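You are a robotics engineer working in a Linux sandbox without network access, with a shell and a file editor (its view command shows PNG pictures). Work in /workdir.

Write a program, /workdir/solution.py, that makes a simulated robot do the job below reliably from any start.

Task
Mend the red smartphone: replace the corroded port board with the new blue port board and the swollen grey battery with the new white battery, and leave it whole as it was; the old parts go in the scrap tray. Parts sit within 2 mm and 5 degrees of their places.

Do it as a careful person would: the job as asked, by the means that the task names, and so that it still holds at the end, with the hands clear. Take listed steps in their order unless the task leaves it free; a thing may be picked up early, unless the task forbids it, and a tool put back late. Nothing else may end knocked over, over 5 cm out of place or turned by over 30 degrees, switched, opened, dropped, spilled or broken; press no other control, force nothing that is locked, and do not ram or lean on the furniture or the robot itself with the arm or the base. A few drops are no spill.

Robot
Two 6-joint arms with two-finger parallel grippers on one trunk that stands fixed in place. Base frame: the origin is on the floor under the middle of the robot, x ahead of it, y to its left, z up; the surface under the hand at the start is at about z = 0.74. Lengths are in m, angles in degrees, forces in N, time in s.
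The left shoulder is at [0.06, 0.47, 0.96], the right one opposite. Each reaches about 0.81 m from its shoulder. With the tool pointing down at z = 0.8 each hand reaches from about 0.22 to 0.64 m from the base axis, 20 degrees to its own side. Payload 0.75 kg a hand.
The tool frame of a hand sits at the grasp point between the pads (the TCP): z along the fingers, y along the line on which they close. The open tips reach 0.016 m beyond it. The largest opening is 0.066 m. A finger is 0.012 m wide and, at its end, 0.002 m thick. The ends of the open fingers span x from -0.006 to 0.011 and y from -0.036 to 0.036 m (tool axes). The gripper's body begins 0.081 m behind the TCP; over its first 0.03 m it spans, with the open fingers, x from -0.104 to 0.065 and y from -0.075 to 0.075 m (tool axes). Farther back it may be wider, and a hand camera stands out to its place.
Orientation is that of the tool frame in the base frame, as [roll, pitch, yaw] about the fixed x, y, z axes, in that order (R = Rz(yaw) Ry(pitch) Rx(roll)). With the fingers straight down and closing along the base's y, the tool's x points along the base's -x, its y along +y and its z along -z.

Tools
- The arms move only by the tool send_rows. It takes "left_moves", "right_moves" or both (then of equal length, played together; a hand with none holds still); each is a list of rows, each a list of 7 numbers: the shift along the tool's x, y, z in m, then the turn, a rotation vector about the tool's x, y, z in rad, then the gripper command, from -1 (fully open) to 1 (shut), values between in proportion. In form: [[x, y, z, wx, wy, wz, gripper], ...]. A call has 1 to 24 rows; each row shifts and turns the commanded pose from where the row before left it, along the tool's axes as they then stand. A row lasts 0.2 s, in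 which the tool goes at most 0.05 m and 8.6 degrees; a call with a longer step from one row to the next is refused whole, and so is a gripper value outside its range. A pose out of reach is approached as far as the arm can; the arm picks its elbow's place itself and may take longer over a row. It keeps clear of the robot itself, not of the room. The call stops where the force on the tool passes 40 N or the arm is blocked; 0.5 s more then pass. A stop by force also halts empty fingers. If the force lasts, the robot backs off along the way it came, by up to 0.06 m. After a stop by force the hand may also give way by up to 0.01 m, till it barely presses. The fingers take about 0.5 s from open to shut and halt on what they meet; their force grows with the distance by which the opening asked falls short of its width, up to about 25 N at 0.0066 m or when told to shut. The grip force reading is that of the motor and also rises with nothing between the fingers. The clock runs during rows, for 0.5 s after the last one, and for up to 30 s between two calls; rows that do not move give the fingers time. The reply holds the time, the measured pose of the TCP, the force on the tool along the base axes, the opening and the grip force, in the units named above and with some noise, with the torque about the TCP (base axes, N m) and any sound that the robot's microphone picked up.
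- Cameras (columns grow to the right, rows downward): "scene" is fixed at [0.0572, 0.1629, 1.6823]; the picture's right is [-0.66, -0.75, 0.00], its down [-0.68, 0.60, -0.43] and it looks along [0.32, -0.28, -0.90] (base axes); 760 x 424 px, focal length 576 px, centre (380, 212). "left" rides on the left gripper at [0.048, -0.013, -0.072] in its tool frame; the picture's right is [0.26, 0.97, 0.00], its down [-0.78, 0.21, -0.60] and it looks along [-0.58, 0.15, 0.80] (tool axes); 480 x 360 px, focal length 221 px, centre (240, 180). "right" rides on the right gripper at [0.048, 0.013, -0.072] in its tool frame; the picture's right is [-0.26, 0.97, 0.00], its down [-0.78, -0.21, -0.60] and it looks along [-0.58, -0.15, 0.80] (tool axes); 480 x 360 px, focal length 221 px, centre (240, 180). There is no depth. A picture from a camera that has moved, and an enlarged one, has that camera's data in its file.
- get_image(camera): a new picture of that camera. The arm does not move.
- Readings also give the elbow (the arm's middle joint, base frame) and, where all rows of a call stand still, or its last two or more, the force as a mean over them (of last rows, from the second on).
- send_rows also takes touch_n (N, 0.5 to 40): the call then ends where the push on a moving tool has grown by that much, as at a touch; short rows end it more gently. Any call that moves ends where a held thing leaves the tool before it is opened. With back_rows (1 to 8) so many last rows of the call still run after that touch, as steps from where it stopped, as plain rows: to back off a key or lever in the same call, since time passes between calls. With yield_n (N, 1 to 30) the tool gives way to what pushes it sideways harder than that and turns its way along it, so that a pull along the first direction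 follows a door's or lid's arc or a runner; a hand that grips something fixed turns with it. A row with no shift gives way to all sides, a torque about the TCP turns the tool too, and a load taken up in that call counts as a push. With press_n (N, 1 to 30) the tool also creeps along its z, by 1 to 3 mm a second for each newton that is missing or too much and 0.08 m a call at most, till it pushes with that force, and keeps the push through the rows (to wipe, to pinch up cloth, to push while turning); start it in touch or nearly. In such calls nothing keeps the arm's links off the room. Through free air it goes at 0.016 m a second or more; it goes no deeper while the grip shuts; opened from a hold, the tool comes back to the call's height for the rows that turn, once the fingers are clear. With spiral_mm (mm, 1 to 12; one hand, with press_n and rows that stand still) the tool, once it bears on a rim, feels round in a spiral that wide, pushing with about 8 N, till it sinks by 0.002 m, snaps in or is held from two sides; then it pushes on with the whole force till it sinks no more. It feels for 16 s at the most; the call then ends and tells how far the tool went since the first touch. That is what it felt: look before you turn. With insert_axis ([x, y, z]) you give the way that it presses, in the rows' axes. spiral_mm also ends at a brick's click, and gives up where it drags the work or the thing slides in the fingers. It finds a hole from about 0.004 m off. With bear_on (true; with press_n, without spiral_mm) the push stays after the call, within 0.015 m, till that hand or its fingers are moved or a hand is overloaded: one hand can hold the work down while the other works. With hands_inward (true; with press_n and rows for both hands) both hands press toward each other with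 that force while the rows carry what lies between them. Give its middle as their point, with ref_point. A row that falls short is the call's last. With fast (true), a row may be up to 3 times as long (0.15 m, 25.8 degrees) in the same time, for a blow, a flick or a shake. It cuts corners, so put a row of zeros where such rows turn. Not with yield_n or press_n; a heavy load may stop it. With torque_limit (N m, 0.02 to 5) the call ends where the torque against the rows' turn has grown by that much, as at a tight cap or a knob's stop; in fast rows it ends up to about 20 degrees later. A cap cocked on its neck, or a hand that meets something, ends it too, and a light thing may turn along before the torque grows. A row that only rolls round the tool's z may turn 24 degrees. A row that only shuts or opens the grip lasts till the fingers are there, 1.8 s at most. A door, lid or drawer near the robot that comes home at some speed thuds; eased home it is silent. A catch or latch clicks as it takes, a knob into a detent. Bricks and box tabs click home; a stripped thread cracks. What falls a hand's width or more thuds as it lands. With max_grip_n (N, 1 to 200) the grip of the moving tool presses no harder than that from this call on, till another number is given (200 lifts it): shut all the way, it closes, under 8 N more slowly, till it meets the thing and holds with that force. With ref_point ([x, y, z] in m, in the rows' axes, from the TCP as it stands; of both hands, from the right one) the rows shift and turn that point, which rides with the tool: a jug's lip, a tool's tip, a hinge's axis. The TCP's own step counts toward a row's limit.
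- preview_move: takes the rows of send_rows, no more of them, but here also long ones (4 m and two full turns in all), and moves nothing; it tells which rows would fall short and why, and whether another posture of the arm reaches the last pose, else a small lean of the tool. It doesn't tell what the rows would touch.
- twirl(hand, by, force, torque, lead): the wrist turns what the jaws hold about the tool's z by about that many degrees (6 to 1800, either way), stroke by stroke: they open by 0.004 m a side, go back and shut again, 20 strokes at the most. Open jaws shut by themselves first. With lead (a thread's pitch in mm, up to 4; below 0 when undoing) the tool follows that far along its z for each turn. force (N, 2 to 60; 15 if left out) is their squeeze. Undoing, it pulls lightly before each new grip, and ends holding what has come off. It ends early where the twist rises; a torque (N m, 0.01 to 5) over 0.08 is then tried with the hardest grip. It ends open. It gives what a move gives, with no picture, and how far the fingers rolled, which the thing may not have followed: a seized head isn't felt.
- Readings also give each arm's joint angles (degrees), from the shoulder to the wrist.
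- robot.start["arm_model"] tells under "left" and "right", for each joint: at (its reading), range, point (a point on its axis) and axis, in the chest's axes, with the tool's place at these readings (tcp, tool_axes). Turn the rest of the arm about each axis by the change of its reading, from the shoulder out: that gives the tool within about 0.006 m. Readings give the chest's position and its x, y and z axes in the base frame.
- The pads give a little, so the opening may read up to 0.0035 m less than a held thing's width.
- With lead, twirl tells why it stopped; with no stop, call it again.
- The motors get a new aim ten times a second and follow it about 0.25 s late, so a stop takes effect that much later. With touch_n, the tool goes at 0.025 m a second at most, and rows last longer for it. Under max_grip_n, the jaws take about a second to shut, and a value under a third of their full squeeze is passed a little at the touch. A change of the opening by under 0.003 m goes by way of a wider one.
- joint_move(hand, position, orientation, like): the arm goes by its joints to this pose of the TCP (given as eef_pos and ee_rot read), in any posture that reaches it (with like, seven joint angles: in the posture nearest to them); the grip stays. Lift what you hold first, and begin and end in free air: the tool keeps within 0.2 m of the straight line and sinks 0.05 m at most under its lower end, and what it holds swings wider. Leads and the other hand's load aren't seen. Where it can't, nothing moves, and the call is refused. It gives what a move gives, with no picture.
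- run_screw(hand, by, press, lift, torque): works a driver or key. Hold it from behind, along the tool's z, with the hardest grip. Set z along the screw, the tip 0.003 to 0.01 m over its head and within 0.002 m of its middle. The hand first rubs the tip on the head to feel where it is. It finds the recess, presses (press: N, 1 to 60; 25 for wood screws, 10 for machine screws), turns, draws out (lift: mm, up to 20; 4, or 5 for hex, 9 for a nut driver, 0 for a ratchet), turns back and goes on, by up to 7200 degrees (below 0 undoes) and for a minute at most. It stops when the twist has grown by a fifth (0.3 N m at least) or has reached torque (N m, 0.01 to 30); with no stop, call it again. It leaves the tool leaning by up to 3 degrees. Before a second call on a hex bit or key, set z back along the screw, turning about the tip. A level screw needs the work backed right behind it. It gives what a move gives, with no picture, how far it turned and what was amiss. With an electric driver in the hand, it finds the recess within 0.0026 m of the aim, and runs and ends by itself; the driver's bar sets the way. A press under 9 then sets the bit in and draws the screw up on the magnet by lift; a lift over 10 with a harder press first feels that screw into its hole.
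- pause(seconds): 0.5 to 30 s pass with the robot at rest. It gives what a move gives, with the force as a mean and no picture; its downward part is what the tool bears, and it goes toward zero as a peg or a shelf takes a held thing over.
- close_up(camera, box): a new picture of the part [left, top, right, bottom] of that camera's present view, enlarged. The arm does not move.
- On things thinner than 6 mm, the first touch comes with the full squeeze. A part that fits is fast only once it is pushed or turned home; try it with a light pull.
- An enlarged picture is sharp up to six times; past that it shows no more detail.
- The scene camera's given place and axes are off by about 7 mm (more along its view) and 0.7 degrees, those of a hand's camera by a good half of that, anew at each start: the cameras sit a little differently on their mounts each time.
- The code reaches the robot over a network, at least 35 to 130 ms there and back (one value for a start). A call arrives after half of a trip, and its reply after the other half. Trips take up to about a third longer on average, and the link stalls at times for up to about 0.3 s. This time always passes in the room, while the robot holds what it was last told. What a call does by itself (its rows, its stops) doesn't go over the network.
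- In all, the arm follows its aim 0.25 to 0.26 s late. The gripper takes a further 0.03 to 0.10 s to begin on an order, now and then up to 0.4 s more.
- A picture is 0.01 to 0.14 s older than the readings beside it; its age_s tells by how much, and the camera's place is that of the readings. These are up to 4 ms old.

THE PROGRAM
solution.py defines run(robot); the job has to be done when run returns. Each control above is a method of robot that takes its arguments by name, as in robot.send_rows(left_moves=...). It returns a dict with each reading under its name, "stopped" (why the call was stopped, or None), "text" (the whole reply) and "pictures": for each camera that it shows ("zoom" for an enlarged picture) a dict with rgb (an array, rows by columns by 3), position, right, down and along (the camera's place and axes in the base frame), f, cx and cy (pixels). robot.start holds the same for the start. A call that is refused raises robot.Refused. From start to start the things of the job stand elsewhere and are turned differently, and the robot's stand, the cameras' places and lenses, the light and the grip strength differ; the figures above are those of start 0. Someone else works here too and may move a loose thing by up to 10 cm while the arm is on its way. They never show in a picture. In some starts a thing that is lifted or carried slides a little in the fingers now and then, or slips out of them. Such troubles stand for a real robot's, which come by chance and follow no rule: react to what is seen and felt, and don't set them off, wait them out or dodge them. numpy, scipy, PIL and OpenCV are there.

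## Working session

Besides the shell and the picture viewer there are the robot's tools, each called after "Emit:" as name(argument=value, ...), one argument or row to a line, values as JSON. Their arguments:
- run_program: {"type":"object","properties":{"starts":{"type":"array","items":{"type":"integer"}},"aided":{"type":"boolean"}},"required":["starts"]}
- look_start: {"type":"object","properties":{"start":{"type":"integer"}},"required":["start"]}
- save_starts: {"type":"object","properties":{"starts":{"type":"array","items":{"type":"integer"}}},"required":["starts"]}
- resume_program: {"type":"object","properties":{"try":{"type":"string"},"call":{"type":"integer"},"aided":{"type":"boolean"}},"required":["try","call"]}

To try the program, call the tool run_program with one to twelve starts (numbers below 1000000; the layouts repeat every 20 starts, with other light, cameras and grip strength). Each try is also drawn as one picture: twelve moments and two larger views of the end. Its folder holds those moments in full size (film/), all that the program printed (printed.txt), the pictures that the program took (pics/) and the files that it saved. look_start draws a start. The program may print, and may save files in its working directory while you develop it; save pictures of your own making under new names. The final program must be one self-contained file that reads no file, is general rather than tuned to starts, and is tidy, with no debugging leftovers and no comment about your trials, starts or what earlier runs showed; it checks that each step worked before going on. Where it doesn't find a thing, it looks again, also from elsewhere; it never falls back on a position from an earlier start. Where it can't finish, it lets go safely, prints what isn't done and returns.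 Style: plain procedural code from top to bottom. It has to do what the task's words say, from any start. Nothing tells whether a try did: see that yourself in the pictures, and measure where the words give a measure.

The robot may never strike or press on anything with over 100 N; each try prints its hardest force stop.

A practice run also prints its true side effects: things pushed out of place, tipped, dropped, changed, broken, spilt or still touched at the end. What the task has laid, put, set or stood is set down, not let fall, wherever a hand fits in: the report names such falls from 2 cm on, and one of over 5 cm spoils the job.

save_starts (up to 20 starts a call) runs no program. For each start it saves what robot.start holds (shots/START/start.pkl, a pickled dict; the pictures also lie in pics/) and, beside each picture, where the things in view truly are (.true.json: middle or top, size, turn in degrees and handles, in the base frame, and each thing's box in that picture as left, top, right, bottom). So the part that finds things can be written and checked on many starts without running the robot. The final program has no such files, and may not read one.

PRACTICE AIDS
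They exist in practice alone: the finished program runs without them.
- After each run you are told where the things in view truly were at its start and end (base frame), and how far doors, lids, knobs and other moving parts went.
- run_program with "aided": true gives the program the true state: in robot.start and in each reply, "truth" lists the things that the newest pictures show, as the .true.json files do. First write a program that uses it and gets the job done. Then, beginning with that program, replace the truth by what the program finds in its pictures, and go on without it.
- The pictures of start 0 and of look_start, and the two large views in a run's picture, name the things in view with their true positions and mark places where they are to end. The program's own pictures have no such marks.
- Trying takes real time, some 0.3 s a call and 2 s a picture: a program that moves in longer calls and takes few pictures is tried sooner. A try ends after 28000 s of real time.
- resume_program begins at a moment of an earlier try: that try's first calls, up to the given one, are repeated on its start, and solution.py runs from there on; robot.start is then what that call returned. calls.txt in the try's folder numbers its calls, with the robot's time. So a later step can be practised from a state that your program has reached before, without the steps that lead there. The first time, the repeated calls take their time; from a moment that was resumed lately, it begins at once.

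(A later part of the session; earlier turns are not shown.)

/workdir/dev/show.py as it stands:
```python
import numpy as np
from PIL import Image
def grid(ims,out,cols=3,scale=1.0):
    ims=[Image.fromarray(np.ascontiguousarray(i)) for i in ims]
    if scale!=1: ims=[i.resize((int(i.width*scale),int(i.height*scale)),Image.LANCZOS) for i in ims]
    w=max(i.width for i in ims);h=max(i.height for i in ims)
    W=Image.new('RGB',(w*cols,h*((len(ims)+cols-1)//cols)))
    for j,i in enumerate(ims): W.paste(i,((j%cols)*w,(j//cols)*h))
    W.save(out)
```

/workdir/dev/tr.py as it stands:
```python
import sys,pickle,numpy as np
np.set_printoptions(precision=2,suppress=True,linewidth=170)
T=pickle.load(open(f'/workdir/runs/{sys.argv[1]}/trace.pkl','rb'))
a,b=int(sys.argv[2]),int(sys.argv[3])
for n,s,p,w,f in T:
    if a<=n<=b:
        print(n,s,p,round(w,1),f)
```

Emit:
run_program(
  starts=[32,25,36,41,33,47,49,50],
)

```text
start 32: the program ran to its end; ended at 642 s after 408 calls; force stops 0; side effects: none; picture: runs/018_start32/film.png
truly, at the start (base frame, m): new blue port board middle [0.358, -0.175, 0.756], turned -90.0 degrees; new white battery middle [0.468, -0.175, 0.757], turned -90.0 degrees; red back cover middle [0.413, -0.05, 0.776], turned -90.0 degrees; scrap tray top [0.448, 0.165, 0.752], turned -90.0 degrees; clamped phone middle [0.413, -0.05, 0.764], turned -90.0 degrees; scrap tray middle [0.448, 0.165, 0.757], turned -90.0 degrees; blue work board middle [0.413, -0.05, 0.747], turned -90.0 degrees; repair leaflet middle [0.667, -0.014, 0.873], turned -90.0 degrees
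truly, at the end (base frame, m): new blue port board middle [0.358, -0.175, 0.756], turned -90.0 degrees; new white battery middle [0.468, -0.175, 0.757], turned -90.0 degrees; black speaker bar middle [0.346, 0.018, 0.765], turned -87.0 degrees; red back cover middle [0.413, -0.284, 0.753], turned -90.0 degrees; corroded port board middle [0.365, -0.052, 0.774], turned -89.0 degrees; swollen grey battery middle [0.429, 0.132, 0.754], turned -90.0 degrees; scrap tray middle [0.448, 0.165, 0.757], turned -90.0 degrees; clamped phone middle [0.412, -0.051, 0.764], turned -89.0 degrees; blue work board middle [0.413, -0.05, 0.747], turned -90.0 degrees
TEST DROP swollen battery [17.0, 182.0, 43.0]
trouble with the swollen battery: test drop
the swollen battery is not where it was; searching
TEST DROP speaker bar [-68.0, 90.0, 43.0]
trouble with the speaker bar: test drop
the speaker bar is not where it was; searching
trouble with the speaker bar: stopped in row 5 (left hand): the held thing left the tool; the commanded pose is now the measured one
the speaker bar is not where it was; searching
trouble with the speaker bar: the speaker bar was not found
the speaker bar is not where it was; searching
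trouble with the speaker bar: the speaker bar was not found
the speaker bar is not where it was; searching
trouble with the speaker bar: the speaker bar was not found
the speaker bar is not where it was; searching
trouble with the speaker bar: the speaker bar was not found
the speaker bar is not where it was; searching
trouble with the speaker bar: the speaker bar was not found
the speaker bar is not where it was; searching
trouble with the speaker bar: the speaker bar was not found
the speaker bar is not where it was; searching
trouble with the speaker bar: the fingers did not close on the speaker bar
the speaker bar is not where it was; searching
trouble with the speaker bar: no hand gets to the speaker bar
trouble with the speaker bar: no hand gets to the speaker bar
trouble with the speaker bar: no hand gets to the speaker bar
trouble with the speaker bar: no hand gets to the speaker bar
trouble with the speaker bar: no hand gets to the speaker bar
trouble with the speaker bar: no hand gets to the speaker bar
not done: the speaker bar is not aside
not done: the corroded port board is not in the tray
not done: the new port board is not in the phone
not done: the speaker bar is not in the phone
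not done: the new battery is not in the phone
not done: the back cover is not in the phone

start 25: the program ran to its end; ended at 393 s after 418 calls; force stops 0; side effects: none; picture: runs/018_start25/film.png
truly, at the start (base frame, m): new blue port board middle [0.308, -0.175, 0.756], turned -90.0 degrees; new white battery middle [0.418, -0.175, 0.757], turned -90.0 degrees; red back cover middle [0.363, -0.05, 0.776], turned -90.0 degrees; scrap tray top [0.398, 0.165, 0.752], turned -90.0 degrees; clamped phone middle [0.363, -0.05, 0.764], turned -90.0 degrees; scrap tray middle [0.398, 0.165, 0.757], turned -90.0 degrees; blue work board middle [0.363, -0.05, 0.747], turned -90.0 degrees; repair leaflet middle [0.654, -0.151, 0.873], turned -86.0 degrees
truly, at the end (base frame, m): red back cover middle [0.363, -0.05, 0.776], turned -90.0 degrees; corroded port board middle [0.368, 0.171, 0.753], turned -92.0 degrees; swollen grey battery middle [0.412, 0.167, 0.754], turned -90.0 degrees; scrap tray top [0.398, 0.168, 0.752], turned -90.0 degrees; scrap tray middle [0.398, 0.168, 0.757], turned -90.0 degrees; clamped phone middle [0.363, -0.05, 0.764], turned -90.0 degrees; blue work board middle [0.363, -0.05, 0.747], turned -90.0 degrees
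TEST DROP back cover [1.0, -172.0, 42.0]
trouble with the back cover: test drop
the back cover is not where it was; searching
TEST DROP new battery [12.0, -39.0, 42.0]
trouble with the new battery: test drop
the new battery is not where it was; searching
the phone is mended and the old parts are in the scrap tray

start 36: the program ran to its end; ended at 521 s after 524 calls; force stops 0; side effects: none; picture: runs/018_start36/film.png
truly, at the start (base frame, m): new blue port board middle [0.308, -0.175, 0.756], turned -90.0 degrees; new white battery middle [0.418, -0.175, 0.757], turned -90.0 degrees; red back cover middle [0.363, -0.05, 0.776], turned -90.0 degrees; scrap tray top [0.398, 0.165, 0.752], turned -90.0 degrees; clamped phone middle [0.363, -0.05, 0.764], turned -90.0 degrees; scrap tray middle [0.398, 0.165, 0.757], turned -90.0 degrees; blue work board middle [0.363, -0.05, 0.747], turned -90.0 degrees; repair leaflet middle [0.636, 0.032, 0.873], turned -97.0 degrees
truly, at the end (base frame, m): red back cover middle [0.363, -0.05, 0.776], turned -90.0 degrees; corroded port board middle [0.368, 0.168, 0.753], turned -91.0 degrees; swollen grey battery middle [0.413, 0.166, 0.754], turned -91.0 degrees; scrap tray top [0.398, 0.17, 0.752], turned -91.0 degrees; scrap tray middle [0.398, 0.17, 0.757], turned -91.0 degrees; clamped phone middle [0.363, -0.05, 0.764], turned -90.0 degrees; blue work board middle [0.363, -0.05, 0.747], turned -90.0 degrees
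TEST DROP back cover [1.0, -192.0, 43.0]
trouble with the back cover: test drop
the back cover is not where it was; searching
TEST DROP speaker bar [-48.0, 1.0, 42.0]
trouble with the speaker bar: test drop
trouble with the speaker bar: the fingers did not close on the speaker bar
trouble with the speaker bar: the fingers did not close on the speaker bar
trouble with the speaker bar: the fingers did not close on the speaker bar
trouble with the speaker bar: the speaker bar is no longer where it was
TEST DROP new battery [43.0, -103.0, 42.0]
trouble with the new battery: test drop
the new battery is not where it was; searching
TEST DROP back cover [-1.0, -189.0, 42.0]
trouble with the back cover: test drop
the back cover is not where it was; searching
the phone is mended and the old parts are in the scrap tray

start 41: the program ran to its end; ended at 776 s after 707 calls; force stops 0; side effects: none; picture: runs/018_start41/film.png
truly, at the start (base frame, m): new blue port board middle [0.358, -0.125, 0.756], turned -90.0 degrees; new white battery middle [0.468, -0.125, 0.757], turned -90.0 degrees; red back cover middle [0.413, 0.0, 0.776], turned -90.0 degrees; scrap tray top [0.448, 0.215, 0.752], turned -90.0 degrees; clamped phone middle [0.413, 0.0, 0.764], turned -90.0 degrees; blue work board middle [0.413, 0.0, 0.747], turned -90.0 degrees; scrap tray middle [0.448, 0.215, 0.757], turned -90.0 degrees; repair leaflet middle [0.719, 0.018, 0.873], turned -96.0 degrees
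truly, at the end (base frame, m): new blue port board middle [0.365, 0.0, 0.774], turned -90.0 degrees; new white battery middle [0.408, 0.0, 0.775], turned -90.0 degrees; black speaker bar middle [0.366, 0.0, 0.778], turned -90.0 degrees; red back cover middle [0.413, 0.0, 0.776], turned -90.0 degrees; corroded port board middle [0.42, 0.21, 0.758], turned -89.0 degrees; swollen grey battery middle [0.437, 0.2, 0.754], turned -89.0 degrees; scrap tray top [0.448, 0.215, 0.752], turned -90.0 degrees; scrap tray middle [0.448, 0.215, 0.757], turned -90.0 degrees; clamped phone middle [0.413, 0.0, 0.764], turned -90.0 degrees; blue work board middle [0.413, 0.0, 0.747], turned -90.0 degrees
TEST DROP swollen battery [14.0, 143.0, 42.0]
trouble with the swollen battery: test drop
the swollen battery is not where it was; searching
TEST DROP swollen battery [21.0, 206.0, 43.0]
trouble with the swollen battery: test drop
the swollen battery is not where it was; searching
TEST DROP speaker bar [-54.0, 25.0, 40.0]
trouble with the speaker bar: test drop
the speaker bar is not where it was; searching
TEST DROP corroded port board [-28.0, 61.0, 42.0]
trouble with the corroded port board: test drop
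the corroded port board is not where it was; searching
TEST DROP corroded port board [15.0, 156.0, 41.0]
trouble with the corroded port board: test drop
the corroded port board is not where it was; searching
TEST DROP new port board [-56.0, -122.0, 41.0]
trouble with the new port board: test drop
the new port board is not where it was; searching
TEST DROP new battery [50.0, -121.0, 42.0]
trouble with the new battery: test drop
the new battery is not where it was; searching
the phone is mended and the old parts are in the scrap tray

start 33: the program ran to its end; ended at 432 s after 439 calls; force stops 0; side effects: none; picture: runs/018_start33/film.png
truly, at the start (base frame, m): new blue port board middle [0.308, -0.125, 0.756], turned -90.0 degrees; new white battery middle [0.418, -0.125, 0.757], turned -90.0 degrees; red back cover middle [0.363, 0.0, 0.776], turned -90.0 degrees; scrap tray top [0.398, 0.215, 0.752], turned -90.0 degrees; clamped phone middle [0.363, 0.0, 0.764], turned -90.0 degrees; blue work board middle [0.363, 0.0, 0.747], turned -90.0 degrees; scrap tray middle [0.398, 0.215, 0.757], turned -90.0 degrees
truly, at the end (base frame, m): new blue port board middle [0.316, 0.0, 0.774], turned -90.0 degrees; new white battery middle [0.358, 0.0, 0.775], turned -90.0 degrees; black speaker bar middle [0.316, 0.0, 0.778], turned -90.0 degrees; red back cover middle [0.363, 0.0, 0.776], turned -90.0 degrees; corroded port board middle [0.367, 0.219, 0.753], turned -90.0 degrees; swollen grey battery middle [0.412, 0.22, 0.754], turned -91.0 degrees; scrap tray top [0.398, 0.219, 0.752], turned -90.0 degrees; scrap tray middle [0.398, 0.219, 0.757], turned -90.0 degrees; clamped phone middle [0.363, 0.0, 0.764], turned -90.0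 degrees; blue work board middle [0.363, 0.0, 0.747], turned -90.0 degrees
TEST DROP swollen battery [13.0, 155.0, 41.0]
trouble with the swollen battery: test drop
the swollen battery is not where it was; searching
TEST DROP new port board [-49.0, 1.0, 44.0]
trouble with the new port board: test drop
trouble with the new port board: the new port board is no longer where it was
the phone is mended and the old parts are in the scrap tray

start 47: the program ran to its end; ended at 441 s after 434 calls; force stops 0; side effects: none; picture: runs/018_start47/film.png
truly, at the start (base frame, m): new blue port board middle [0.408, -0.125, 0.756], turned -90.0 degrees; new white battery middle [0.518, -0.125, 0.757], turned -90.0 degrees; red back cover middle [0.463, 0.0, 0.776], turned -90.0 degrees; scrap tray top [0.498, 0.215, 0.752], turned -90.0 degrees; scrap tray middle [0.498, 0.215, 0.757], turned -90.0 degrees; clamped phone middle [0.463, 0.0, 0.764], turned -90.0 degrees; blue work board middle [0.463, 0.0, 0.747], turned -90.0 degrees; repair leaflet middle [0.721, 0.113, 0.873], turned -91.0 degrees
truly, at the end (base frame, m): new blue port board middle [0.409, -0.126, 0.756], turned -89.0 degrees; new white battery middle [0.519, -0.125, 0.757], turned -90.0 degrees; red back cover middle [0.465, -0.077, 0.759], turned -88.0 degrees; swollen grey battery middle [0.459, 0.001, 0.775], turned -90.0 degrees; scrap tray top [0.499, 0.216, 0.752], turned -90.0 degrees; scrap tray middle [0.499, 0.216, 0.757], turned -90.0 degrees; clamped phone middle [0.464, 0.001, 0.764], turned -90.0 degrees
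TEST DROP back cover [1.0, -80.0, 44.0]
trouble with the back cover: test drop
the back cover is not where it was; searching
trouble with the back cover: the fingers did not get down beside the back cover
trouble with the back cover: the fingers did not get down beside the back cover
trouble with the back cover: the fingers did not get down beside the back cover
trouble with the back cover: the fingers did not get down beside the back cover
trouble with the back cover: the fingers did not get down beside the back cover
trouble with the back cover: the fingers did not get down beside the back cover
trouble with the back cover: the fingers did not get down beside the back cover
trouble with the back cover: the fingers did not get down beside the back cover
trouble with the back cover: the fingers did not get down beside the back cover
trouble with the back cover: the fingers did not get down beside the back cover
trouble with the back cover: the fingers did not get down beside the back cover
trouble with the back cover: the fingers did not get down beside the back cover
trouble with the back cover: the fingers did not get down beside the back cover
trouble with the back cover: the fingers did not close on the back cover
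trouble with the back cover: the fingers did not get down beside the back cover
not done: the back cover is not aside
not done: the swollen battery is not in the tray
not done: the speaker bar is not aside
not done: the corroded port board is not in the tray
not done: the new port board is not in the phone
not done: the speaker bar is not in the phone
not done: the new battery is not in the phone
not done: the back cover is not in the phone

start 49: the program ran to its end; ended at 746 s after 703 calls; force stops 0; side effects: none; picture: runs/018_start49/film.png
truly, at the start (base frame, m): new blue port board middle [0.358, -0.225, 0.756], turned -90.0 degrees; new white battery middle [0.468, -0.225, 0.757], turned -90.0 degrees; red back cover middle [0.413, -0.1, 0.776], turned -90.0 degrees; scrap tray top [0.448, 0.115, 0.752], turned -90.0 degrees; scrap tray middle [0.448, 0.115, 0.757], turned -90.0 degrees; clamped phone middle [0.413, -0.1, 0.764], turned -90.0 degrees; blue work board middle [0.413, -0.1, 0.747], turned -90.0 degrees; repair leaflet middle [0.674, -0.16, 0.873], turned -91.0 degrees
truly, at the end (base frame, m): red back cover middle [0.413, -0.1, 0.776], turned -90.0 degrees; corroded port board middle [0.417, 0.115, 0.753], turned -90.0 degrees; swollen grey battery middle [0.46, 0.115, 0.754], turned -90.0 degrees; scrap tray top [0.448, 0.115, 0.752], turned -90.0 degrees; clamped phone middle [0.413, -0.1, 0.764], turned -90.0 degrees; blue work board middle [0.413, -0.1, 0.747], turned -90.0 degrees; scrap tray middle [0.448, 0.115, 0.757], turned -90.0 degrees
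TEST DROP back cover [0.0, -93.0, 41.0]
trouble with the back cover: test drop
the back cover is not where it was; searching
TEST DROP new port board [-49.0, -41.0, 44.0]
trouble with the new port board: test drop
the new port board is not where it was; searching
TEST DROP speaker bar [-54.0, 40.0, 41.0]
trouble with the speaker bar: test drop
the speaker bar is not where it was; searching
TEST DROP new battery [36.0, -87.0, 41.0]
trouble with the new battery: test drop
the new battery is not where it was; searching
the phone is mended and the old parts are in the scrap tray

start 50: the program ran to its end; ended at 1101 s after 1107 calls; force stops 0; side effects: none; picture: runs/018_start50/film.png
truly, at the start (base frame, m): new blue port board middle [0.308, -0.225, 0.756], turned -90.0 degrees; new white battery middle [0.418, -0.225, 0.757], turned -90.0 degrees; red back cover middle [0.363, -0.1, 0.776], turned -90.0 degrees; scrap tray top [0.398, 0.115, 0.752], turned -90.0 degrees; scrap tray middle [0.398, 0.115, 0.757], turned -90.0 degrees; clamped phone middle [0.363, -0.1, 0.764], turned -90.0 degrees; blue work board middle [0.363, -0.1, 0.747], turned -90.0 degrees; repair leaflet middle [0.656, -0.081, 0.873], turned -79.0 degrees
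truly, at the end (base frame, m): red back cover middle [0.364, -0.1, 0.776], turned -89.0 degrees; corroded port board middle [0.367, 0.114, 0.753], turned -90.0 degrees; swollen grey battery middle [0.413, 0.114, 0.754], turned -90.0 degrees; scrap tray top [0.399, 0.116, 0.752], turned -90.0 degrees; clamped phone middle [0.364, -0.1, 0.764], turned -90.0 degrees; scrap tray middle [0.399, 0.116, 0.757], turned -90.0 degrees; blue work board middle [0.364, -0.099, 0.747], turned -90.0 degrees
TEST DROP swollen battery [-7.0, 24.0, 42.0]
trouble with the swollen battery: test drop
the swollen battery is not where it was; searching
TEST DROP swollen battery [18.0, 175.0, 39.0]
trouble with the swollen battery: test drop
the swollen battery is not where it was; searching
TEST DROP speaker bar [-62.0, 89.0, 40.0]
trouble with the speaker bar: test drop
the speaker bar is not where it was; searching
TEST DROP new battery [-6.0, -5.0, 42.0]
trouble with the new battery: test drop
the new battery is not where it was; searching
TEST DROP new battery [22.0, -58.0, 42.0]
trouble with the new battery: test drop
the new battery is not where it was; searching
TEST DROP back cover [0.0, -104.0, 42.0]
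trouble with the back cover: test drop
the back cover is not where it was; searching
trouble with the back cover: the back cover has turned in the fingers
trouble with the back cover: the back cover has turned in the fingers
the phone is not where it was; searching
trouble with the back cover: the back cover has turned in the fingers
the phone is mended and the old parts are in the scrap tray
```

```bash
cd /workdir; grep -v '^   l' runs/018_start47/debug.txt | sed -n 8,48p | cut -c1-150; python3 dev/tr.py 018_start47 48 75
```

```text
  !c43 ['heard: pop']
   m14 c46 back cover HELD True 96 0.88 [ 0.57  0.71 40.48  0.37  0.33 -0.  ] 
  picked c46 [0.19 0.09 3.15] 58.8
TEST DROP back cover [1.0, -80.0, 44.0]
trouble with the back cover: test drop
== c51 back cover aside
   m16 c54 back cover  False 38 0.26 [  1.68 -84.99  40.78   0.71   0.35   0.56] 
the back cover is not where it was; searching
   m18 c57 back cover  True 120 0.88 [  2.17 -78.66   6.46 -11.26  -1.09   0.34] like 0.99
   m20 c60 back cover  True 124 0.89 [  0.99 -78.87   7.17 -11.16  -0.85   0.45] like 0.99
  hold c60 right lean 4 open 66.0 way (0, 0) False [0.   0.   5.85]
   m23 c66 back cover  True 111 0.9 [  2.3  -78.77   6.97 -11.25  -0.33   0.2 ] like 0.98
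trouble with the back cover: the fingers did not get down beside the back cover
== c78 back cover aside
   m25 c82 back cover  True 125 0.89 [  2.78 -78.58   6.81 -10.78  -0.13   0.52] like 0.98
  hold c82 right lean 4 open 66.0 way (0, 0) False [0.   0.   5.85]
   m28 c88 back cover  True 111 0.91 [  2.28 -78.64   6.99 -11.07  -0.37   0.28] like 0.98
trouble with the back cover: the fingers did not get down beside the back cover
== c101 back cover aside
   m30 c105 back cover  True 127 0.9 [  2.84 -78.44   6.69 -10.85  -0.04   0.55] like 0.98
  hold c105 right lean 0 open 66.0 way (0, -28.9) False [-28.9   0.    5.9]
   m33 c112 back cover  True 131 0.91 [  1.75 -78.72   6.94 -10.76  -0.66   0.45] like 0.99
trouble with the back cover: the fingers did not get down beside the back cover
== c125 back cover aside
   m35 c129 back cover  True 121 0.86 [  1.07 -78.54   7.16 -11.15  -0.85   0.58] like 0.99
  hold c129 right lean 12 open 64.7 way (0, 28.9) False [28.9   0.    6.15]
   m38 c135 back cover  True 96 0.95 [  1.87 -78.84   6.82 -11.24  -0.74   0.47] like 0.98
trouble with the back cover: the fingers did not get down beside the back cover
== c148 back cover aside
   m40 c152 back cover  True 119 0.86 [  1.08 -78.46   7.06 -11.12  -0.88   0.62] like 0.99
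  hold c152 right lean 4 open 64.7 way (0, 0) False [0.   0.   5.85]
   m43 c159 back cover  True 112 0.91 [  2.12 -78.59   6.91 -11.1   -0.47   0.47] like 0.98
trouble with the back cover: the fingers did not get down beside the back cover
== c171 back cover aside
   m45 c175 back cover  True 125 0.89 [  2.79 -78.36   6.79 -10.91  -0.05   0.58] like 0.98
  hold c175 right lean 0 open 66.0 way (0, -28.9) False [-28.9   0.    5.9]
   m48 c182 back cover  True 132 0.92 [  1.62 -78.71   6.86 -10.73  -0.69   0.56] like 0.99
trouble with the back cover: the fingers did not get down beside the back cover
== c200 back cover aside
   m50 c203 back cover  True 112 0.81 [  1.01 -78.42   7.19 -11.1   -0.84   0.58] like 0.99
  hold c203 right lean 12 open 64.7 way (0, 28.9) False [28.9   0.    5.75]
48 right [   0.89  -80.47   43.86  179.95   16.92 -179.69] 63.8 [ 4.2  5.1 -4.2]
49 right [   1.69  -80.9    44.3  -179.83   17.21 -179.48] 49.7 [ 6.9  6.6 -3.4]
50 right [   0.93  -80.26   44.27  179.96   17.02 -179.69] 65.8 [ 4.6  4.9 -4. ]
51 right [   0.61  -80.7    44.37 -179.95   16.92 -179.7 ] 65.8 [ 0.3  1.  -3.8]
52 right [-19.89 -79.57  68.37 179.88  15.89 180.  ] 65.8 [ 9.1  9.  -2.9]
55 right [-28.88 -79.25  90.28 179.79  16.19 179.95] 65.8 [ 8.6  9.8 -2.7]
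58 right [ -20.76  -78.15   44.9  -179.93   15.93 -179.72] 65.8 [-7.1 -8.8  2.6]
61 right [ -20.86  -77.81   45.53 -179.96   16.07 -179.7 ] 65.8 [-7.6 -9.1  1.1]
62 right [   0.38  -75.63   42.57 -168.56    4.77 -179.09] 65.8 [-13.  -13.3   1.8]
64 right [   0.34  -74.85   26.61 -168.75    4.76 -178.64] 65.8 [1.9 2.1 2.1]
67 right [   2.33  -74.69   23.92 -169.45    4.87 -179.  ] 65.8 [0.4 0.5 0.2]
68 right [   2.46  -76.33   16.89 -168.96    4.55 -178.9 ] 65.7 [0.1 1.9 5. ]
69 right [   2.47  -76.35   16.8  -168.86    4.54 -178.9 ] 65.7 [-4.4 -3.7  5.8]
70 right [   2.5   -76.35   16.81 -168.86    4.64 -178.89] 65.7 [-3.4 -2.2  5.4]
71 right [   2.5   -76.37   16.82 -168.75    4.64 -178.8 ] 65.7 [-11.  -12.2   7.3]
72 right [   2.51  -76.2    16.94 -168.65    4.64 -178.8 ] 65.6 [-11.5 -12.3   6.8]
73 right [   2.55  -76.22   16.96 -168.55    4.73 -178.7 ] 65.6 [-7.  -7.7  6.2]
74 right [   2.79  -75.94   16.98 -168.44    4.83 -178.6 ] 65.3 [-4.8 -5.3  8. ]
75 right [   2.89  -75.84   16.88 -168.44    4.83 -178.6 ] 65.2 [ 0.9  2.5 10. ]
```

```bash
cd /workdir; grep -v '^   l' runs/018_start32/debug.txt | awk '/TEST DROP speaker/{f=1} f' | sed -n '1,42p' | cut -c1-150; echo ...; grep -v '^   l' runs/018_start32/debug.txt | tail -48 | head -30 | cut -c1-150
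```

```text
TEST DROP speaker bar [-68.0, 90.0, 43.0]
trouble with the speaker bar: test drop
== c126 speaker bar aside
   m47 c129 speaker bar  False 29 0.35 [-70.7   91.81  41.04   0.01   0.14  -6.57] 
the speaker bar is not where it was; searching
   m49 c132 speaker bar  True 84 1.0 [-66.79  87.23   5.72  13.45  -0.04   0.26] like 0.76
   m51 c135 speaker bar  True 84 1.0 [-67.15  87.59   6.2   13.52   0.24   0.36] like 0.85
  hold c135 left lean 12 open 27 way (-90, 0) False [0.   0.   0.45]
   m54 c141 speaker bar  True 84 1.0 [-67.16  87.48   5.92  13.47   0.19   0.33] like 0.78
  !c146 ['stopped in row 5 (left hand): the held thing left the tool; the commanded pose is now the measured one']
trouble with the speaker bar: stopped in row 5 (left hand): the held thing left the tool; the commanded pose is now the measured one
== c149 speaker bar aside
   m56 c152 speaker bar  False 21 0.25 [-72.56  88.43   5.68  14.56   1.82  -0.57] 
the speaker bar is not where it was; searching
   m58 c155 speaker bar  False 71 0.85 [-78.32   2.81  35.02  -7.78  10.91  -6.48] like 0.24
   m59 c155 speaker bar  False 0 0.0 [-32.37 -11.05   3.     0.     0.    44.52] 
   m61 c157 speaker bar  False 0 0.0 [-18.44  36.01  -2.73  -9.23 -15.8  -21.64] 
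   m62 c158 speaker bar  False 38 1.0 [-42.79  66.21   4.41  -3.43 -11.37   5.31] like 0.00
   m64 c160 speaker bar  False 0 0.0 [-53.54 -16.71  -2.58  21.12  11.4   56.63] 
   m65 c160 speaker bar  False 0 0.0 [-80.91 -21.19   4.67   0.15   0.39   0.17] 
   m67 c162 speaker bar  False 0 0.0 [43.51  6.59 17.33  4.6   5.16  0.74] 
   m68 c162 speaker bar  False 0 0.0 [-95.03  49.99   3.     0.     0.    85.8 ] 
   m70 c165 speaker bar  False 14 0.32 [-17.37  -7.66  43.91  42.32   5.    -1.05] 
   m71 c165 speaker bar  False 0 0.0 [ 34.63  19.84   3.     0.     0.   -76.38] 
   m73 c168 speaker bar  False 26 0.31 [-224.26  233.82    3.25  -63.93   54.54  -80.52] 
   m74 c168 speaker bar  False 0 0.0 [-80.45 -22.05   4.72  -0.11   0.35   0.36] 
   m76 c170 speaker bar  False 0 0.0 [60.49  1.08  0.52  0.47 -1.23 -2.36] 
   m77 c170 speaker bar  False 0 0.0 [58.77  0.91  3.    0.    0.   -2.66] 
   m79 c172 speaker bar  False 10 0.16 [ 28.29  43.93   9.34  23.14 -49.7  -17.26] 
   m80 c172 speaker bar  False 0 0.0 [ 72.42 202.03   3.     0.     0.    88.75] 
   m82 c174 speaker bar  False 0 0.0 [ 84.46  27.39  -2.24  -8.47 -10.86 -26.3 ] 
   m83 c175 speaker bar  False 29 0.67 [-46.51  75.71   5.31 -10.73   1.07  -2.19] 
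trouble with the speaker bar: the speaker bar was not found
== c176 speaker bar aside
   m85 c179 speaker bar  False 22 0.26 [-72.43  88.29   5.64  14.16   1.49   0.37] 
the speaker bar is not where it was; searching
   m87 c182 speaker bar  False 71 0.85 [-71.2   -3.88  24.15  -5.22   5.77  -3.9 ] like 0.33
   m88 c182 speaker bar  False 0 0.0 [-32.37 -11.05   3.     0.     0.    44.52] 
   m90 c185 speaker bar  False 33 0.39 [-53.87  21.04  29.85   5.03   0.59 -10.65] 
   m91 c186 speaker bar  True 32 0.76 [-36.43  53.26   3.87  -0.36   8.94  89.59] like 0.52
   m93 c189 speaker bar  False 0 0.0 [-43.78  55.13   2.18   2.13  14.12  90.16] 
   m95 c192 speaker bar  False 13 0.5 [-67.16  34.98  15.9   34.47  -0.29  16.05] 
...
   m238 c332 speaker bar  False 0 0.0 [-18.32  35.4   -2.16  -6.85 -17.03 -24.59] 
   m239 c333 speaker bar  False 30 0.75 [-43.24  63.55   3.43  16.56   0.32  22.36] like 0.00
   m241 c335 speaker bar  False 0 0.0 [-52.67 -13.09  -2.9    4.08  16.39  19.86] 
   m242 c335 speaker bar  False 0 0.0 [-80.98 -20.47   4.46   0.53   0.35  -0.16] 
   m244 c338 speaker bar  False 22 0.26 [  1.85  20.79  35.99 -14.58   1.65  -1.73] 
   m245 c338 speaker bar  False 0 0.0 [-87.32  48.63   3.     0.     0.    85.8 ] 
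   m247 c341 speaker bar  True 71 0.85 [-69.05  -6.74  19.87  -2.9    7.73  -1.14] like 0.53
   m249 c344 speaker bar  True 71 0.85 [-69.74  -7.51  21.29   3.03   5.29   2.09] like 0.25
=> c344 False [   0.26 -117.51   13.99    2.91    5.32    1.94]
== c344 speaker bar aside
   m251 c349 speaker bar  True 71 0.85 [-69.52  -7.13  21.15   0.02   4.9   -0.18] like 0.23
  hold c349 right lean 8 open 63 way (0, -2.0) False [-2.   0.  -0.3]
   m253 c353 speaker bar  True 71 0.85 [-69.48  -6.93  20.94  -1.07   4.82  -0.95] like 0.25
trouble with the speaker bar: the fingers did not close on the speaker bar
== c361 speaker bar aside
   m255 c364 speaker bar  False 71 0.85 [-69.46 -10.    20.87  -1.47   4.77   0.  ] like 0.28
the speaker bar is not where it was; searching
   m257 c367 speaker bar  True 84 1.0 [ 17.79  -8.52  47.15   1.04 -10.36   2.15] like 0.63
   m259 c369 speaker bar  False 0 0.0 [ 86.39   5.77  -2.52  16.53 -17.96   1.11] 
   m260 c370 speaker bar  False 25 1.0 [-81.32  25.87   3.95   0.36   0.22   1.81] like 0.00
   m262 c373 speaker bar  True 48 1.0 [20.37 14.03 35.28  0.96  4.91  2.36] like 0.59
   m264 c376 speaker bar  False 66 0.79 [22.46 14.94 42.2  -0.89  2.79  1.04] like 0.14
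   m266 c378 speaker bar  False 0 0.0 [64.94  0.56 -2.46  5.38 -1.36  3.86] 
   m267 c378 speaker bar  False 0 0.0 [60.12  2.38  3.    0.    0.   -3.81] 
   m269 c381 speaker bar  True 83 0.99 [168.91 -89.51  14.46  -1.23  -4.88  -2.56] like 0.81
   m271 c384 speaker bar  True 52 1.0 [168.64 -89.73  13.87   5.64   8.22   7.04] like 0.82
trouble with the speaker bar: no hand gets to the speaker bar
== c385 speaker bar aside
   m273 c388 speaker bar  True 60 1.0 [168.49 -89.78  13.93   4.95   7.68   6.21] like 0.83
trouble with the speaker bar: no hand gets to the speaker bar
```

```bash
cd /workdir/dev; python3 tr.py 018_start32 136 149; python3 logs.py 018_start32:54r,54,56r,58r,61r,247,257,269 018_start47:20r,23r,23,38r; grep -n '14[4-7]' ../runs/018_start32/calls.txt | head -8 | cut -c1-250
```

```text
136 left [ -66.32   89.     45.12  179.74   11.98 -179.59] 27.1 [-5.2  8.6  2.1]
137 left [ -67.94   86.43   41.41 -179.61   -1.54   90.36] 27.1 [-7.5 11.4  1.5]
139 left [ -67.41   87.38   11.94 -179.46   -1.73   90.33] 27.1 [-6.6 10.6  1.8]
142 left [ -66.33   85.2    12.95 -179.62   -1.25   90.43] 27.1 [-1.4  1.5  0.2]
143 left [ -67.77   86.11   13.18 -179.23   -1.47   90.52] 27.1 [-1.   1.4 -0.6]
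144 left [-65.97  87.82   6.21 179.94  -1.45  90.17] 27.1 [ 2.  -2.2  2.4]
145 left [ -69.87   86.98    5.74 -179.77   -1.86   89.86] 13.5 [-3.6  5.9  3.4]
146 left [-68.25  86.41  12.49 179.95  -1.83  89.81] 6.4 [0.  1.3 1.4]
147 left [-68.17  87.07  12.48 179.95  -2.03  89.81] 22.4 [-3.4  6.5  1.7]
148 left [-66.23  83.16  48.74 179.45  -1.07  89.72] 22.4 [ 0.5 -1.4 -4.2]
149 left [-65.42  83.8   49.02 179.35  -1.16  89.72] 22.4 [ 2.6 -3.4 -1.2]
144:144 138.9 s send_rows
145:145 140.5 s send_rows
146:146 142.0 s send_rows
147:147 143.5 s send_rows
148:148 145.9 s send_rows
149:149 146.7 s joint_move
```

View /workdir/pics/a.png

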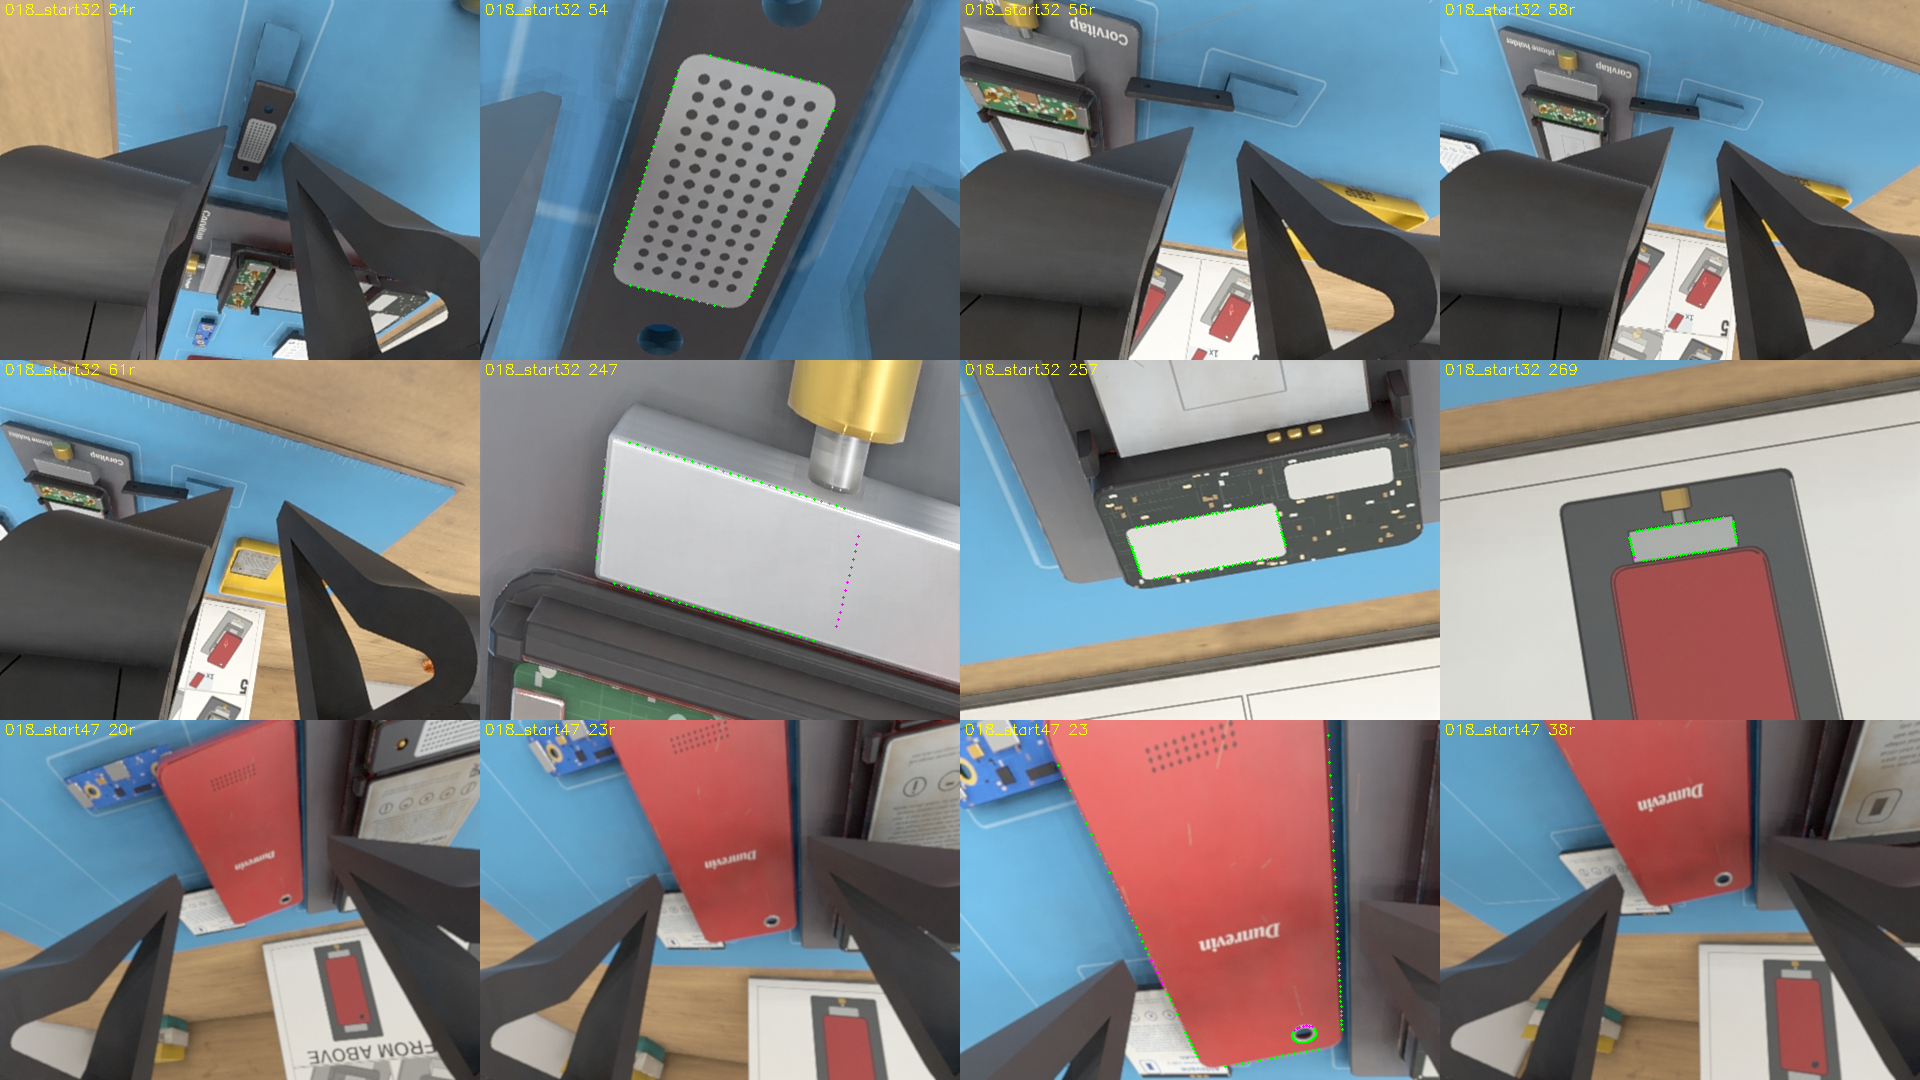

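```bash
cd /workdir; grep -v '^   l' runs/018_start36/debug.txt | awk '/TEST DROP speaker/{f=1} f' | sed -n '1,42p' | cut -c1-140; echo; grep -v '^   l' runs/018_start50/debug.txt | awk '/TEST DROP back/{f=1} f' | sed -n '1,75p' | cut -c1-140
```

```text
TEST DROP speaker bar [-48.0, 1.0, 42.0]
trouble with the speaker bar: test drop
== c127 speaker bar aside
   m49 c130 speaker bar  True 67 0.8 [-51.54  -1.34  37.29   1.96   8.71   1.08] like 0.77
  hold c130 left lean 12 open 63 way (0, 0) False [0.   0.   0.05]
   m51 c134 speaker bar  True 67 0.8 [-52.42  -2.54  37.32   3.29   8.01   2.23] like 0.67
trouble with the speaker bar: the fingers did not close on the speaker bar
== c147 speaker bar aside
   m53 c150 speaker bar  True 68 0.81 [-51.5   -1.81  37.12   3.23   8.01   1.87] like 0.74
  hold c150 left lean 12 open 63 way (0, -4) False [-4.    0.    0.05]
   m55 c154 speaker bar  True 67 0.8 [-52.57  -2.74  37.26   3.45   7.46   2.39] like 0.66
trouble with the speaker bar: the fingers did not close on the speaker bar
== c166 speaker bar aside
   m57 c169 speaker bar  True 68 0.81 [-51.41  -1.78  37.     3.23   7.77   1.84] like 0.75
  hold c169 left lean 12 open 63 way (0, -2.0) False [-2.    0.    0.05]
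   m59 c173 speaker bar  True 67 0.8 [-52.73  -2.57  37.09   3.37   7.34   2.38] like 0.67
trouble with the speaker bar: the fingers did not close on the speaker bar
== c183 speaker bar aside
   m61 c186 speaker bar  True 68 0.81 [-51.2   -1.74  36.64   3.26   7.7    1.81] like 0.76
  hold c186 left lean 8 open 27 way (-90, 0) False [ 0.   0.  -0.3]
   m64 c192 phone  True 123 0.9 [-0.28  0.25 -1.15 -0.29 -0.3   0.04] 
   m65 c193 speaker bar  True 76 0.9 [-48.47   0.98  29.37   1.34   6.12   0.31] like 0.91
trouble with the speaker bar: the speaker bar is no longer where it was
== c194 speaker bar aside
   m67 c197 phone  True 158 0.96 [-0.21  0.15  0.07 -0.16  0.32 -0.19] 
   m68 c198 speaker bar  True 84 1.0 [-47.72   0.39  29.16  -0.17   0.9   -0.24] like 0.95
  hold c198 left lean 0 open 63 way (0, 0) True [0.  0.  0.2]
   m70 c201 phone  True 249 1.0 [-0.1   0.1   0.06 -0.12  0.33 -0.04] 
   m71 c202 speaker bar  True 84 1.0 [-47.48   0.15  29.1   -0.03   0.52  -0.07] like 0.95
   m73 c215 speaker bar HELD True 84 1.0 [-47.48   1.1   39.25  -0.12   0.81   0.06] 
  picked c215 [ 0.24 -0.15 -0.28] 51.2
   m76 c221 speaker bar HELD True 84 1.0 [-68.63 108.94  15.47  -0.38  -0.12   0.15] 
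   m78 c228 speaker bar  True 84 1.0 [-68.57 109.26   6.83  -0.19   0.39   0.23] like 0.88
=> c228 True [ 1.43 -0.74 -0.47 -0.19  0.39  0.23]
== c228 corroded port board in the tray
   m80 c232 phone  True 260 0.99 [-0.01  0.21  0.23 -0.28  0.24 -0.05] 
   m81 c233 corroded port board  True 109 0.85 [-47.48   0.4   25.35  -0.11   0.14  -0.01] 
  hold c233 left lean 0 open 63 way (0, 0) True [ 0.   0.  -0.6]
   m83 c236 phone  True 253 1.0 [-0.07  0.13  0.11 -0.17  0.34 -0.03] 
   m84 c237 corroded port board  True 107 0.84 [-47.33   0.14  25.21   0.03  -0.16   0.03] like 0.92
   m86 c247 corroded port board HELD True 105 0.81 [-47.57   0.97  38.71  -0.01  -0.05  -0.14] 
  picked c247 [ 0.46 -0.14 -0.28] 50.9

TEST DROP back cover [0.0, -104.0, 42.0]
trouble with the back cover: test drop
== c641 back cover in the phone
   m256 c644 back cover  False 53 0.37 [  -5.18 -108.99   38.84   -0.96   -0.98    3.41] 
the back cover is not where it was; searching
   m258 c647 back cover  True 143 0.99 [  -4.9  -105.78    3.91   -6.79   -0.43    3.39] like 0.99
   m260 c650 back cover  True 141 0.98 [  -5.2  -105.8     4.17   -6.6    -0.28    3.4 ] like 0.98
  hold c650 right lean 0 open 66.0 way (0, 0) False [0.  0.  0.3]
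   m263 c656 back cover  True 121 0.98 [  -5.25 -105.84    4.1    -6.42   -0.25    3.41] like 0.98
   m265 c662 back cover HELD True 110 1.0 [  -4.82 -105.53   19.74   -6.12   -0.32    3.23] 
  picked c662 [-0.03  0.09  0.5 ] 58.9
   m268 c667 back cover HELD True 107 0.97 [   0.14 -236.05    7.68   -0.72    0.11    0.08] 
   m270 c674 back cover  True 124 1.0 [   0.16 -235.1     0.28   -0.19   -0.11   -0.  ] like 0.98
=> c674 False [  -0.14 -235.    -22.84   -0.24   -0.32   -0.2 ]
== c674 back cover in the phone
   m272 c678 back cover  True 144 1.0 [   0.12 -235.09    0.34   -0.09   -0.13    0.03] like 0.99
  hold c678 right lean 0 open 66.0 way (0, 0) True [0.  0.  1.5]
   m275 c684 back cover  True 124 1.0 [  -0.13 -235.16    0.34   -0.22   -0.12    0.05] like 0.97
   m277 c693 back cover HELD True 104 0.95 [  -0.57 -237.28   16.14   -0.41    0.25    0.16] 
  picked c693 [-0.76  0.16  1.  ] 58.9
   m280 c699 phone  True 28 1.0 [ 0.2  -0.09  0.    0.    0.01  0.06] 
   m282 c702 phone  True 27 1.0 [ 0.2  -0.11  0.    0.   -0.    0.12] 
   m283 c702 back cover HELD True 106 0.97 [ 0.69 -0.85 36.04 -0.1   0.08  0.17] 
  w c702 [ 0.5  -0.74 12.74 -0.1   0.08  0.05]
  !c712 ['heard: snap']
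   m285 c713 phone  True 75 0.97 [ 0.7  -0.05 -0.24  0.03  0.32  0.25] 
   m286 c713 back cover HELD True 106 0.96 [-0.75  0.12 23.59 -0.08 -0.16  0.15] 
  w c713 [-1.58  0.18  0.52 -0.11 -0.48 -0.1 ]
  bear c714 -3
   m288 c715 phone  True 74 0.96 [ 0.85 -0.08 -0.23  0.02  0.31  0.18] 
   m289 c715 back cover HELD True 107 0.97 [-0.59  0.09 23.6  -0.09 -0.13  0.08] 
  w c715 [-1.57  0.18  0.52 -0.1  -0.44 -0.1 ]
   m291 c716 phone  True 76 0.99 [ 0.93 -0.08 -0.24  0.01  0.33  0.2 ] 
   m292 c716 back cover HELD True 107 0.97 [-0.6   0.08 23.6  -0.07 -0.13  0.09] 
  w c716 [-1.67  0.17  0.53 -0.08 -0.45 -0.11]
  !c717 ['heard: pop']
   m294 c719 phone  True 28 1.0 [ 0.13 -0.11 -0.25 -0.03  0.07  0.15] 
   m295 c719 back cover HELD True 105 0.96 [-0.82 -1.16 32.21 -0.11  1.09  0.18] 
  w c719 [-0.99 -1.06  9.15 -0.09  1.02  0.03]
  !c728 ['heard: snap']
   m297 c729 phone  True 75 0.99 [ 0.76 -0.04 -0.29  0.04  0.33  0.25] 
   m298 c729 back cover HELD True 105 0.96 [-0.55  0.12 23.55 -0.29 -0.05  0.01] 
  w c729 [-1.45  0.18  0.54 -0.33 -0.38 -0.24]
  bear c730 -3
   m300 c731 phone  True 72 0.95 [ 0.88 -0.06 -0.2   0.01  0.32  0.25] 
   m301 c731 back cover HELD True 107 0.97 [-0.6   0.05 23.62 -0.13 -0.1   0.02] 
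  w c731 [-1.62  0.12  0.51 -0.15 -0.42 -0.24]
   m303 c732 phone  True 73 0.96 [ 0.87 -0.06 -0.18  0.01  0.34  0.25] 
   m304 c732 back cover HELD True 108 0.98 [-0.65  0.06 23.64 -0.12 -0.11  0.02] 
  w c732 [-1.65  0.13  0.52 -0.12 -0.44 -0.23]
  !c733 ['heard: pop']
   m306 c735 phone  True 28 1.0 [ 0.86 -0.28 -0.02 -0.    0.    0.25] 
   m307 c735 back cover HELD True 105 0.96 [-0.04 -0.52 30.71 -0.05  0.67  0.21] 
  w c735 [-0.9  -0.24  7.43 -0.05  0.67 -0.04]
   m309 c744 phone  True 28 1.0 [ 0.85 -0.14  0.01  0.    0.    0.24] 
   m310 c744 back cover HELD True 107 0.98 [ 1.21  1.29 30.12  0.15  0.39 -0.16] 
  w c744 [ 0.36  1.43  6.81  0.15  0.38 -0.4 ]
  bear c745 -3
   m312 c747 phone  True 42 0.75 [ 0.84 -0.12 -0.22  0.01  0.29  0.33] 
   m313 c748 phone  True 44 0.77 [ 5.31 -0.12 -0.21  0.01  0.31  0.28] 
   m314 c748 back cover HELD True 104 0.95 [-0.07  0.59 26.96 -0.13  3.1  -0.3 ] 
  w c748 [-5.52  0.74  3.84 -0.12  2.77 -0.58]
   m316 c751 phone  True 29 0.97 [ 5.29 -0.2  -0.    0.   -0.    0.33] 
   m317 c751 back cover HELD True 100 0.92 [ 5.83  1.53 32.65  0.55  1.04  0.55] 
  w c751 [0.55 1.72 9.35 0.54 1.04 0.21]
   m319 c757 phone  True 26 0.96 [ 5.27 -0.3   0.06 -0.    0.02  0.24] 
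   m320 c757 back cover HELD True 101 0.93 [ 5.91  0.39 27.5  -0.06  4.    0.17] 
  w c757 [ 0.64  0.68  4.14 -0.05  3.96 -0.06]
  bear c758 -3
   m322 c760 phone  True 33 0.92 [ 5.26 -0.1  -0.34  0.01  0.09  0.26] 
   m323 c760 back cover HELD True 98 0.9 [ 5.9   0.42 27.42 -0.12  3.97  0.18] 
  w c760 [ 0.6   0.52  4.46 -0.13  3.86 -0.08]
   m325 c763 phone  True 26 0.96 [ 5.25 -0.22 -0.01 -0.   -0.    0.3 ] 
   m326 c764 back cover HELD True 94 0.86 [ 5.11 -0.34 34.34  0.34  0.57  0.18] 
  w c764 [-0.14 -0.12 11.05  0.34  0.57 -0.13]
```

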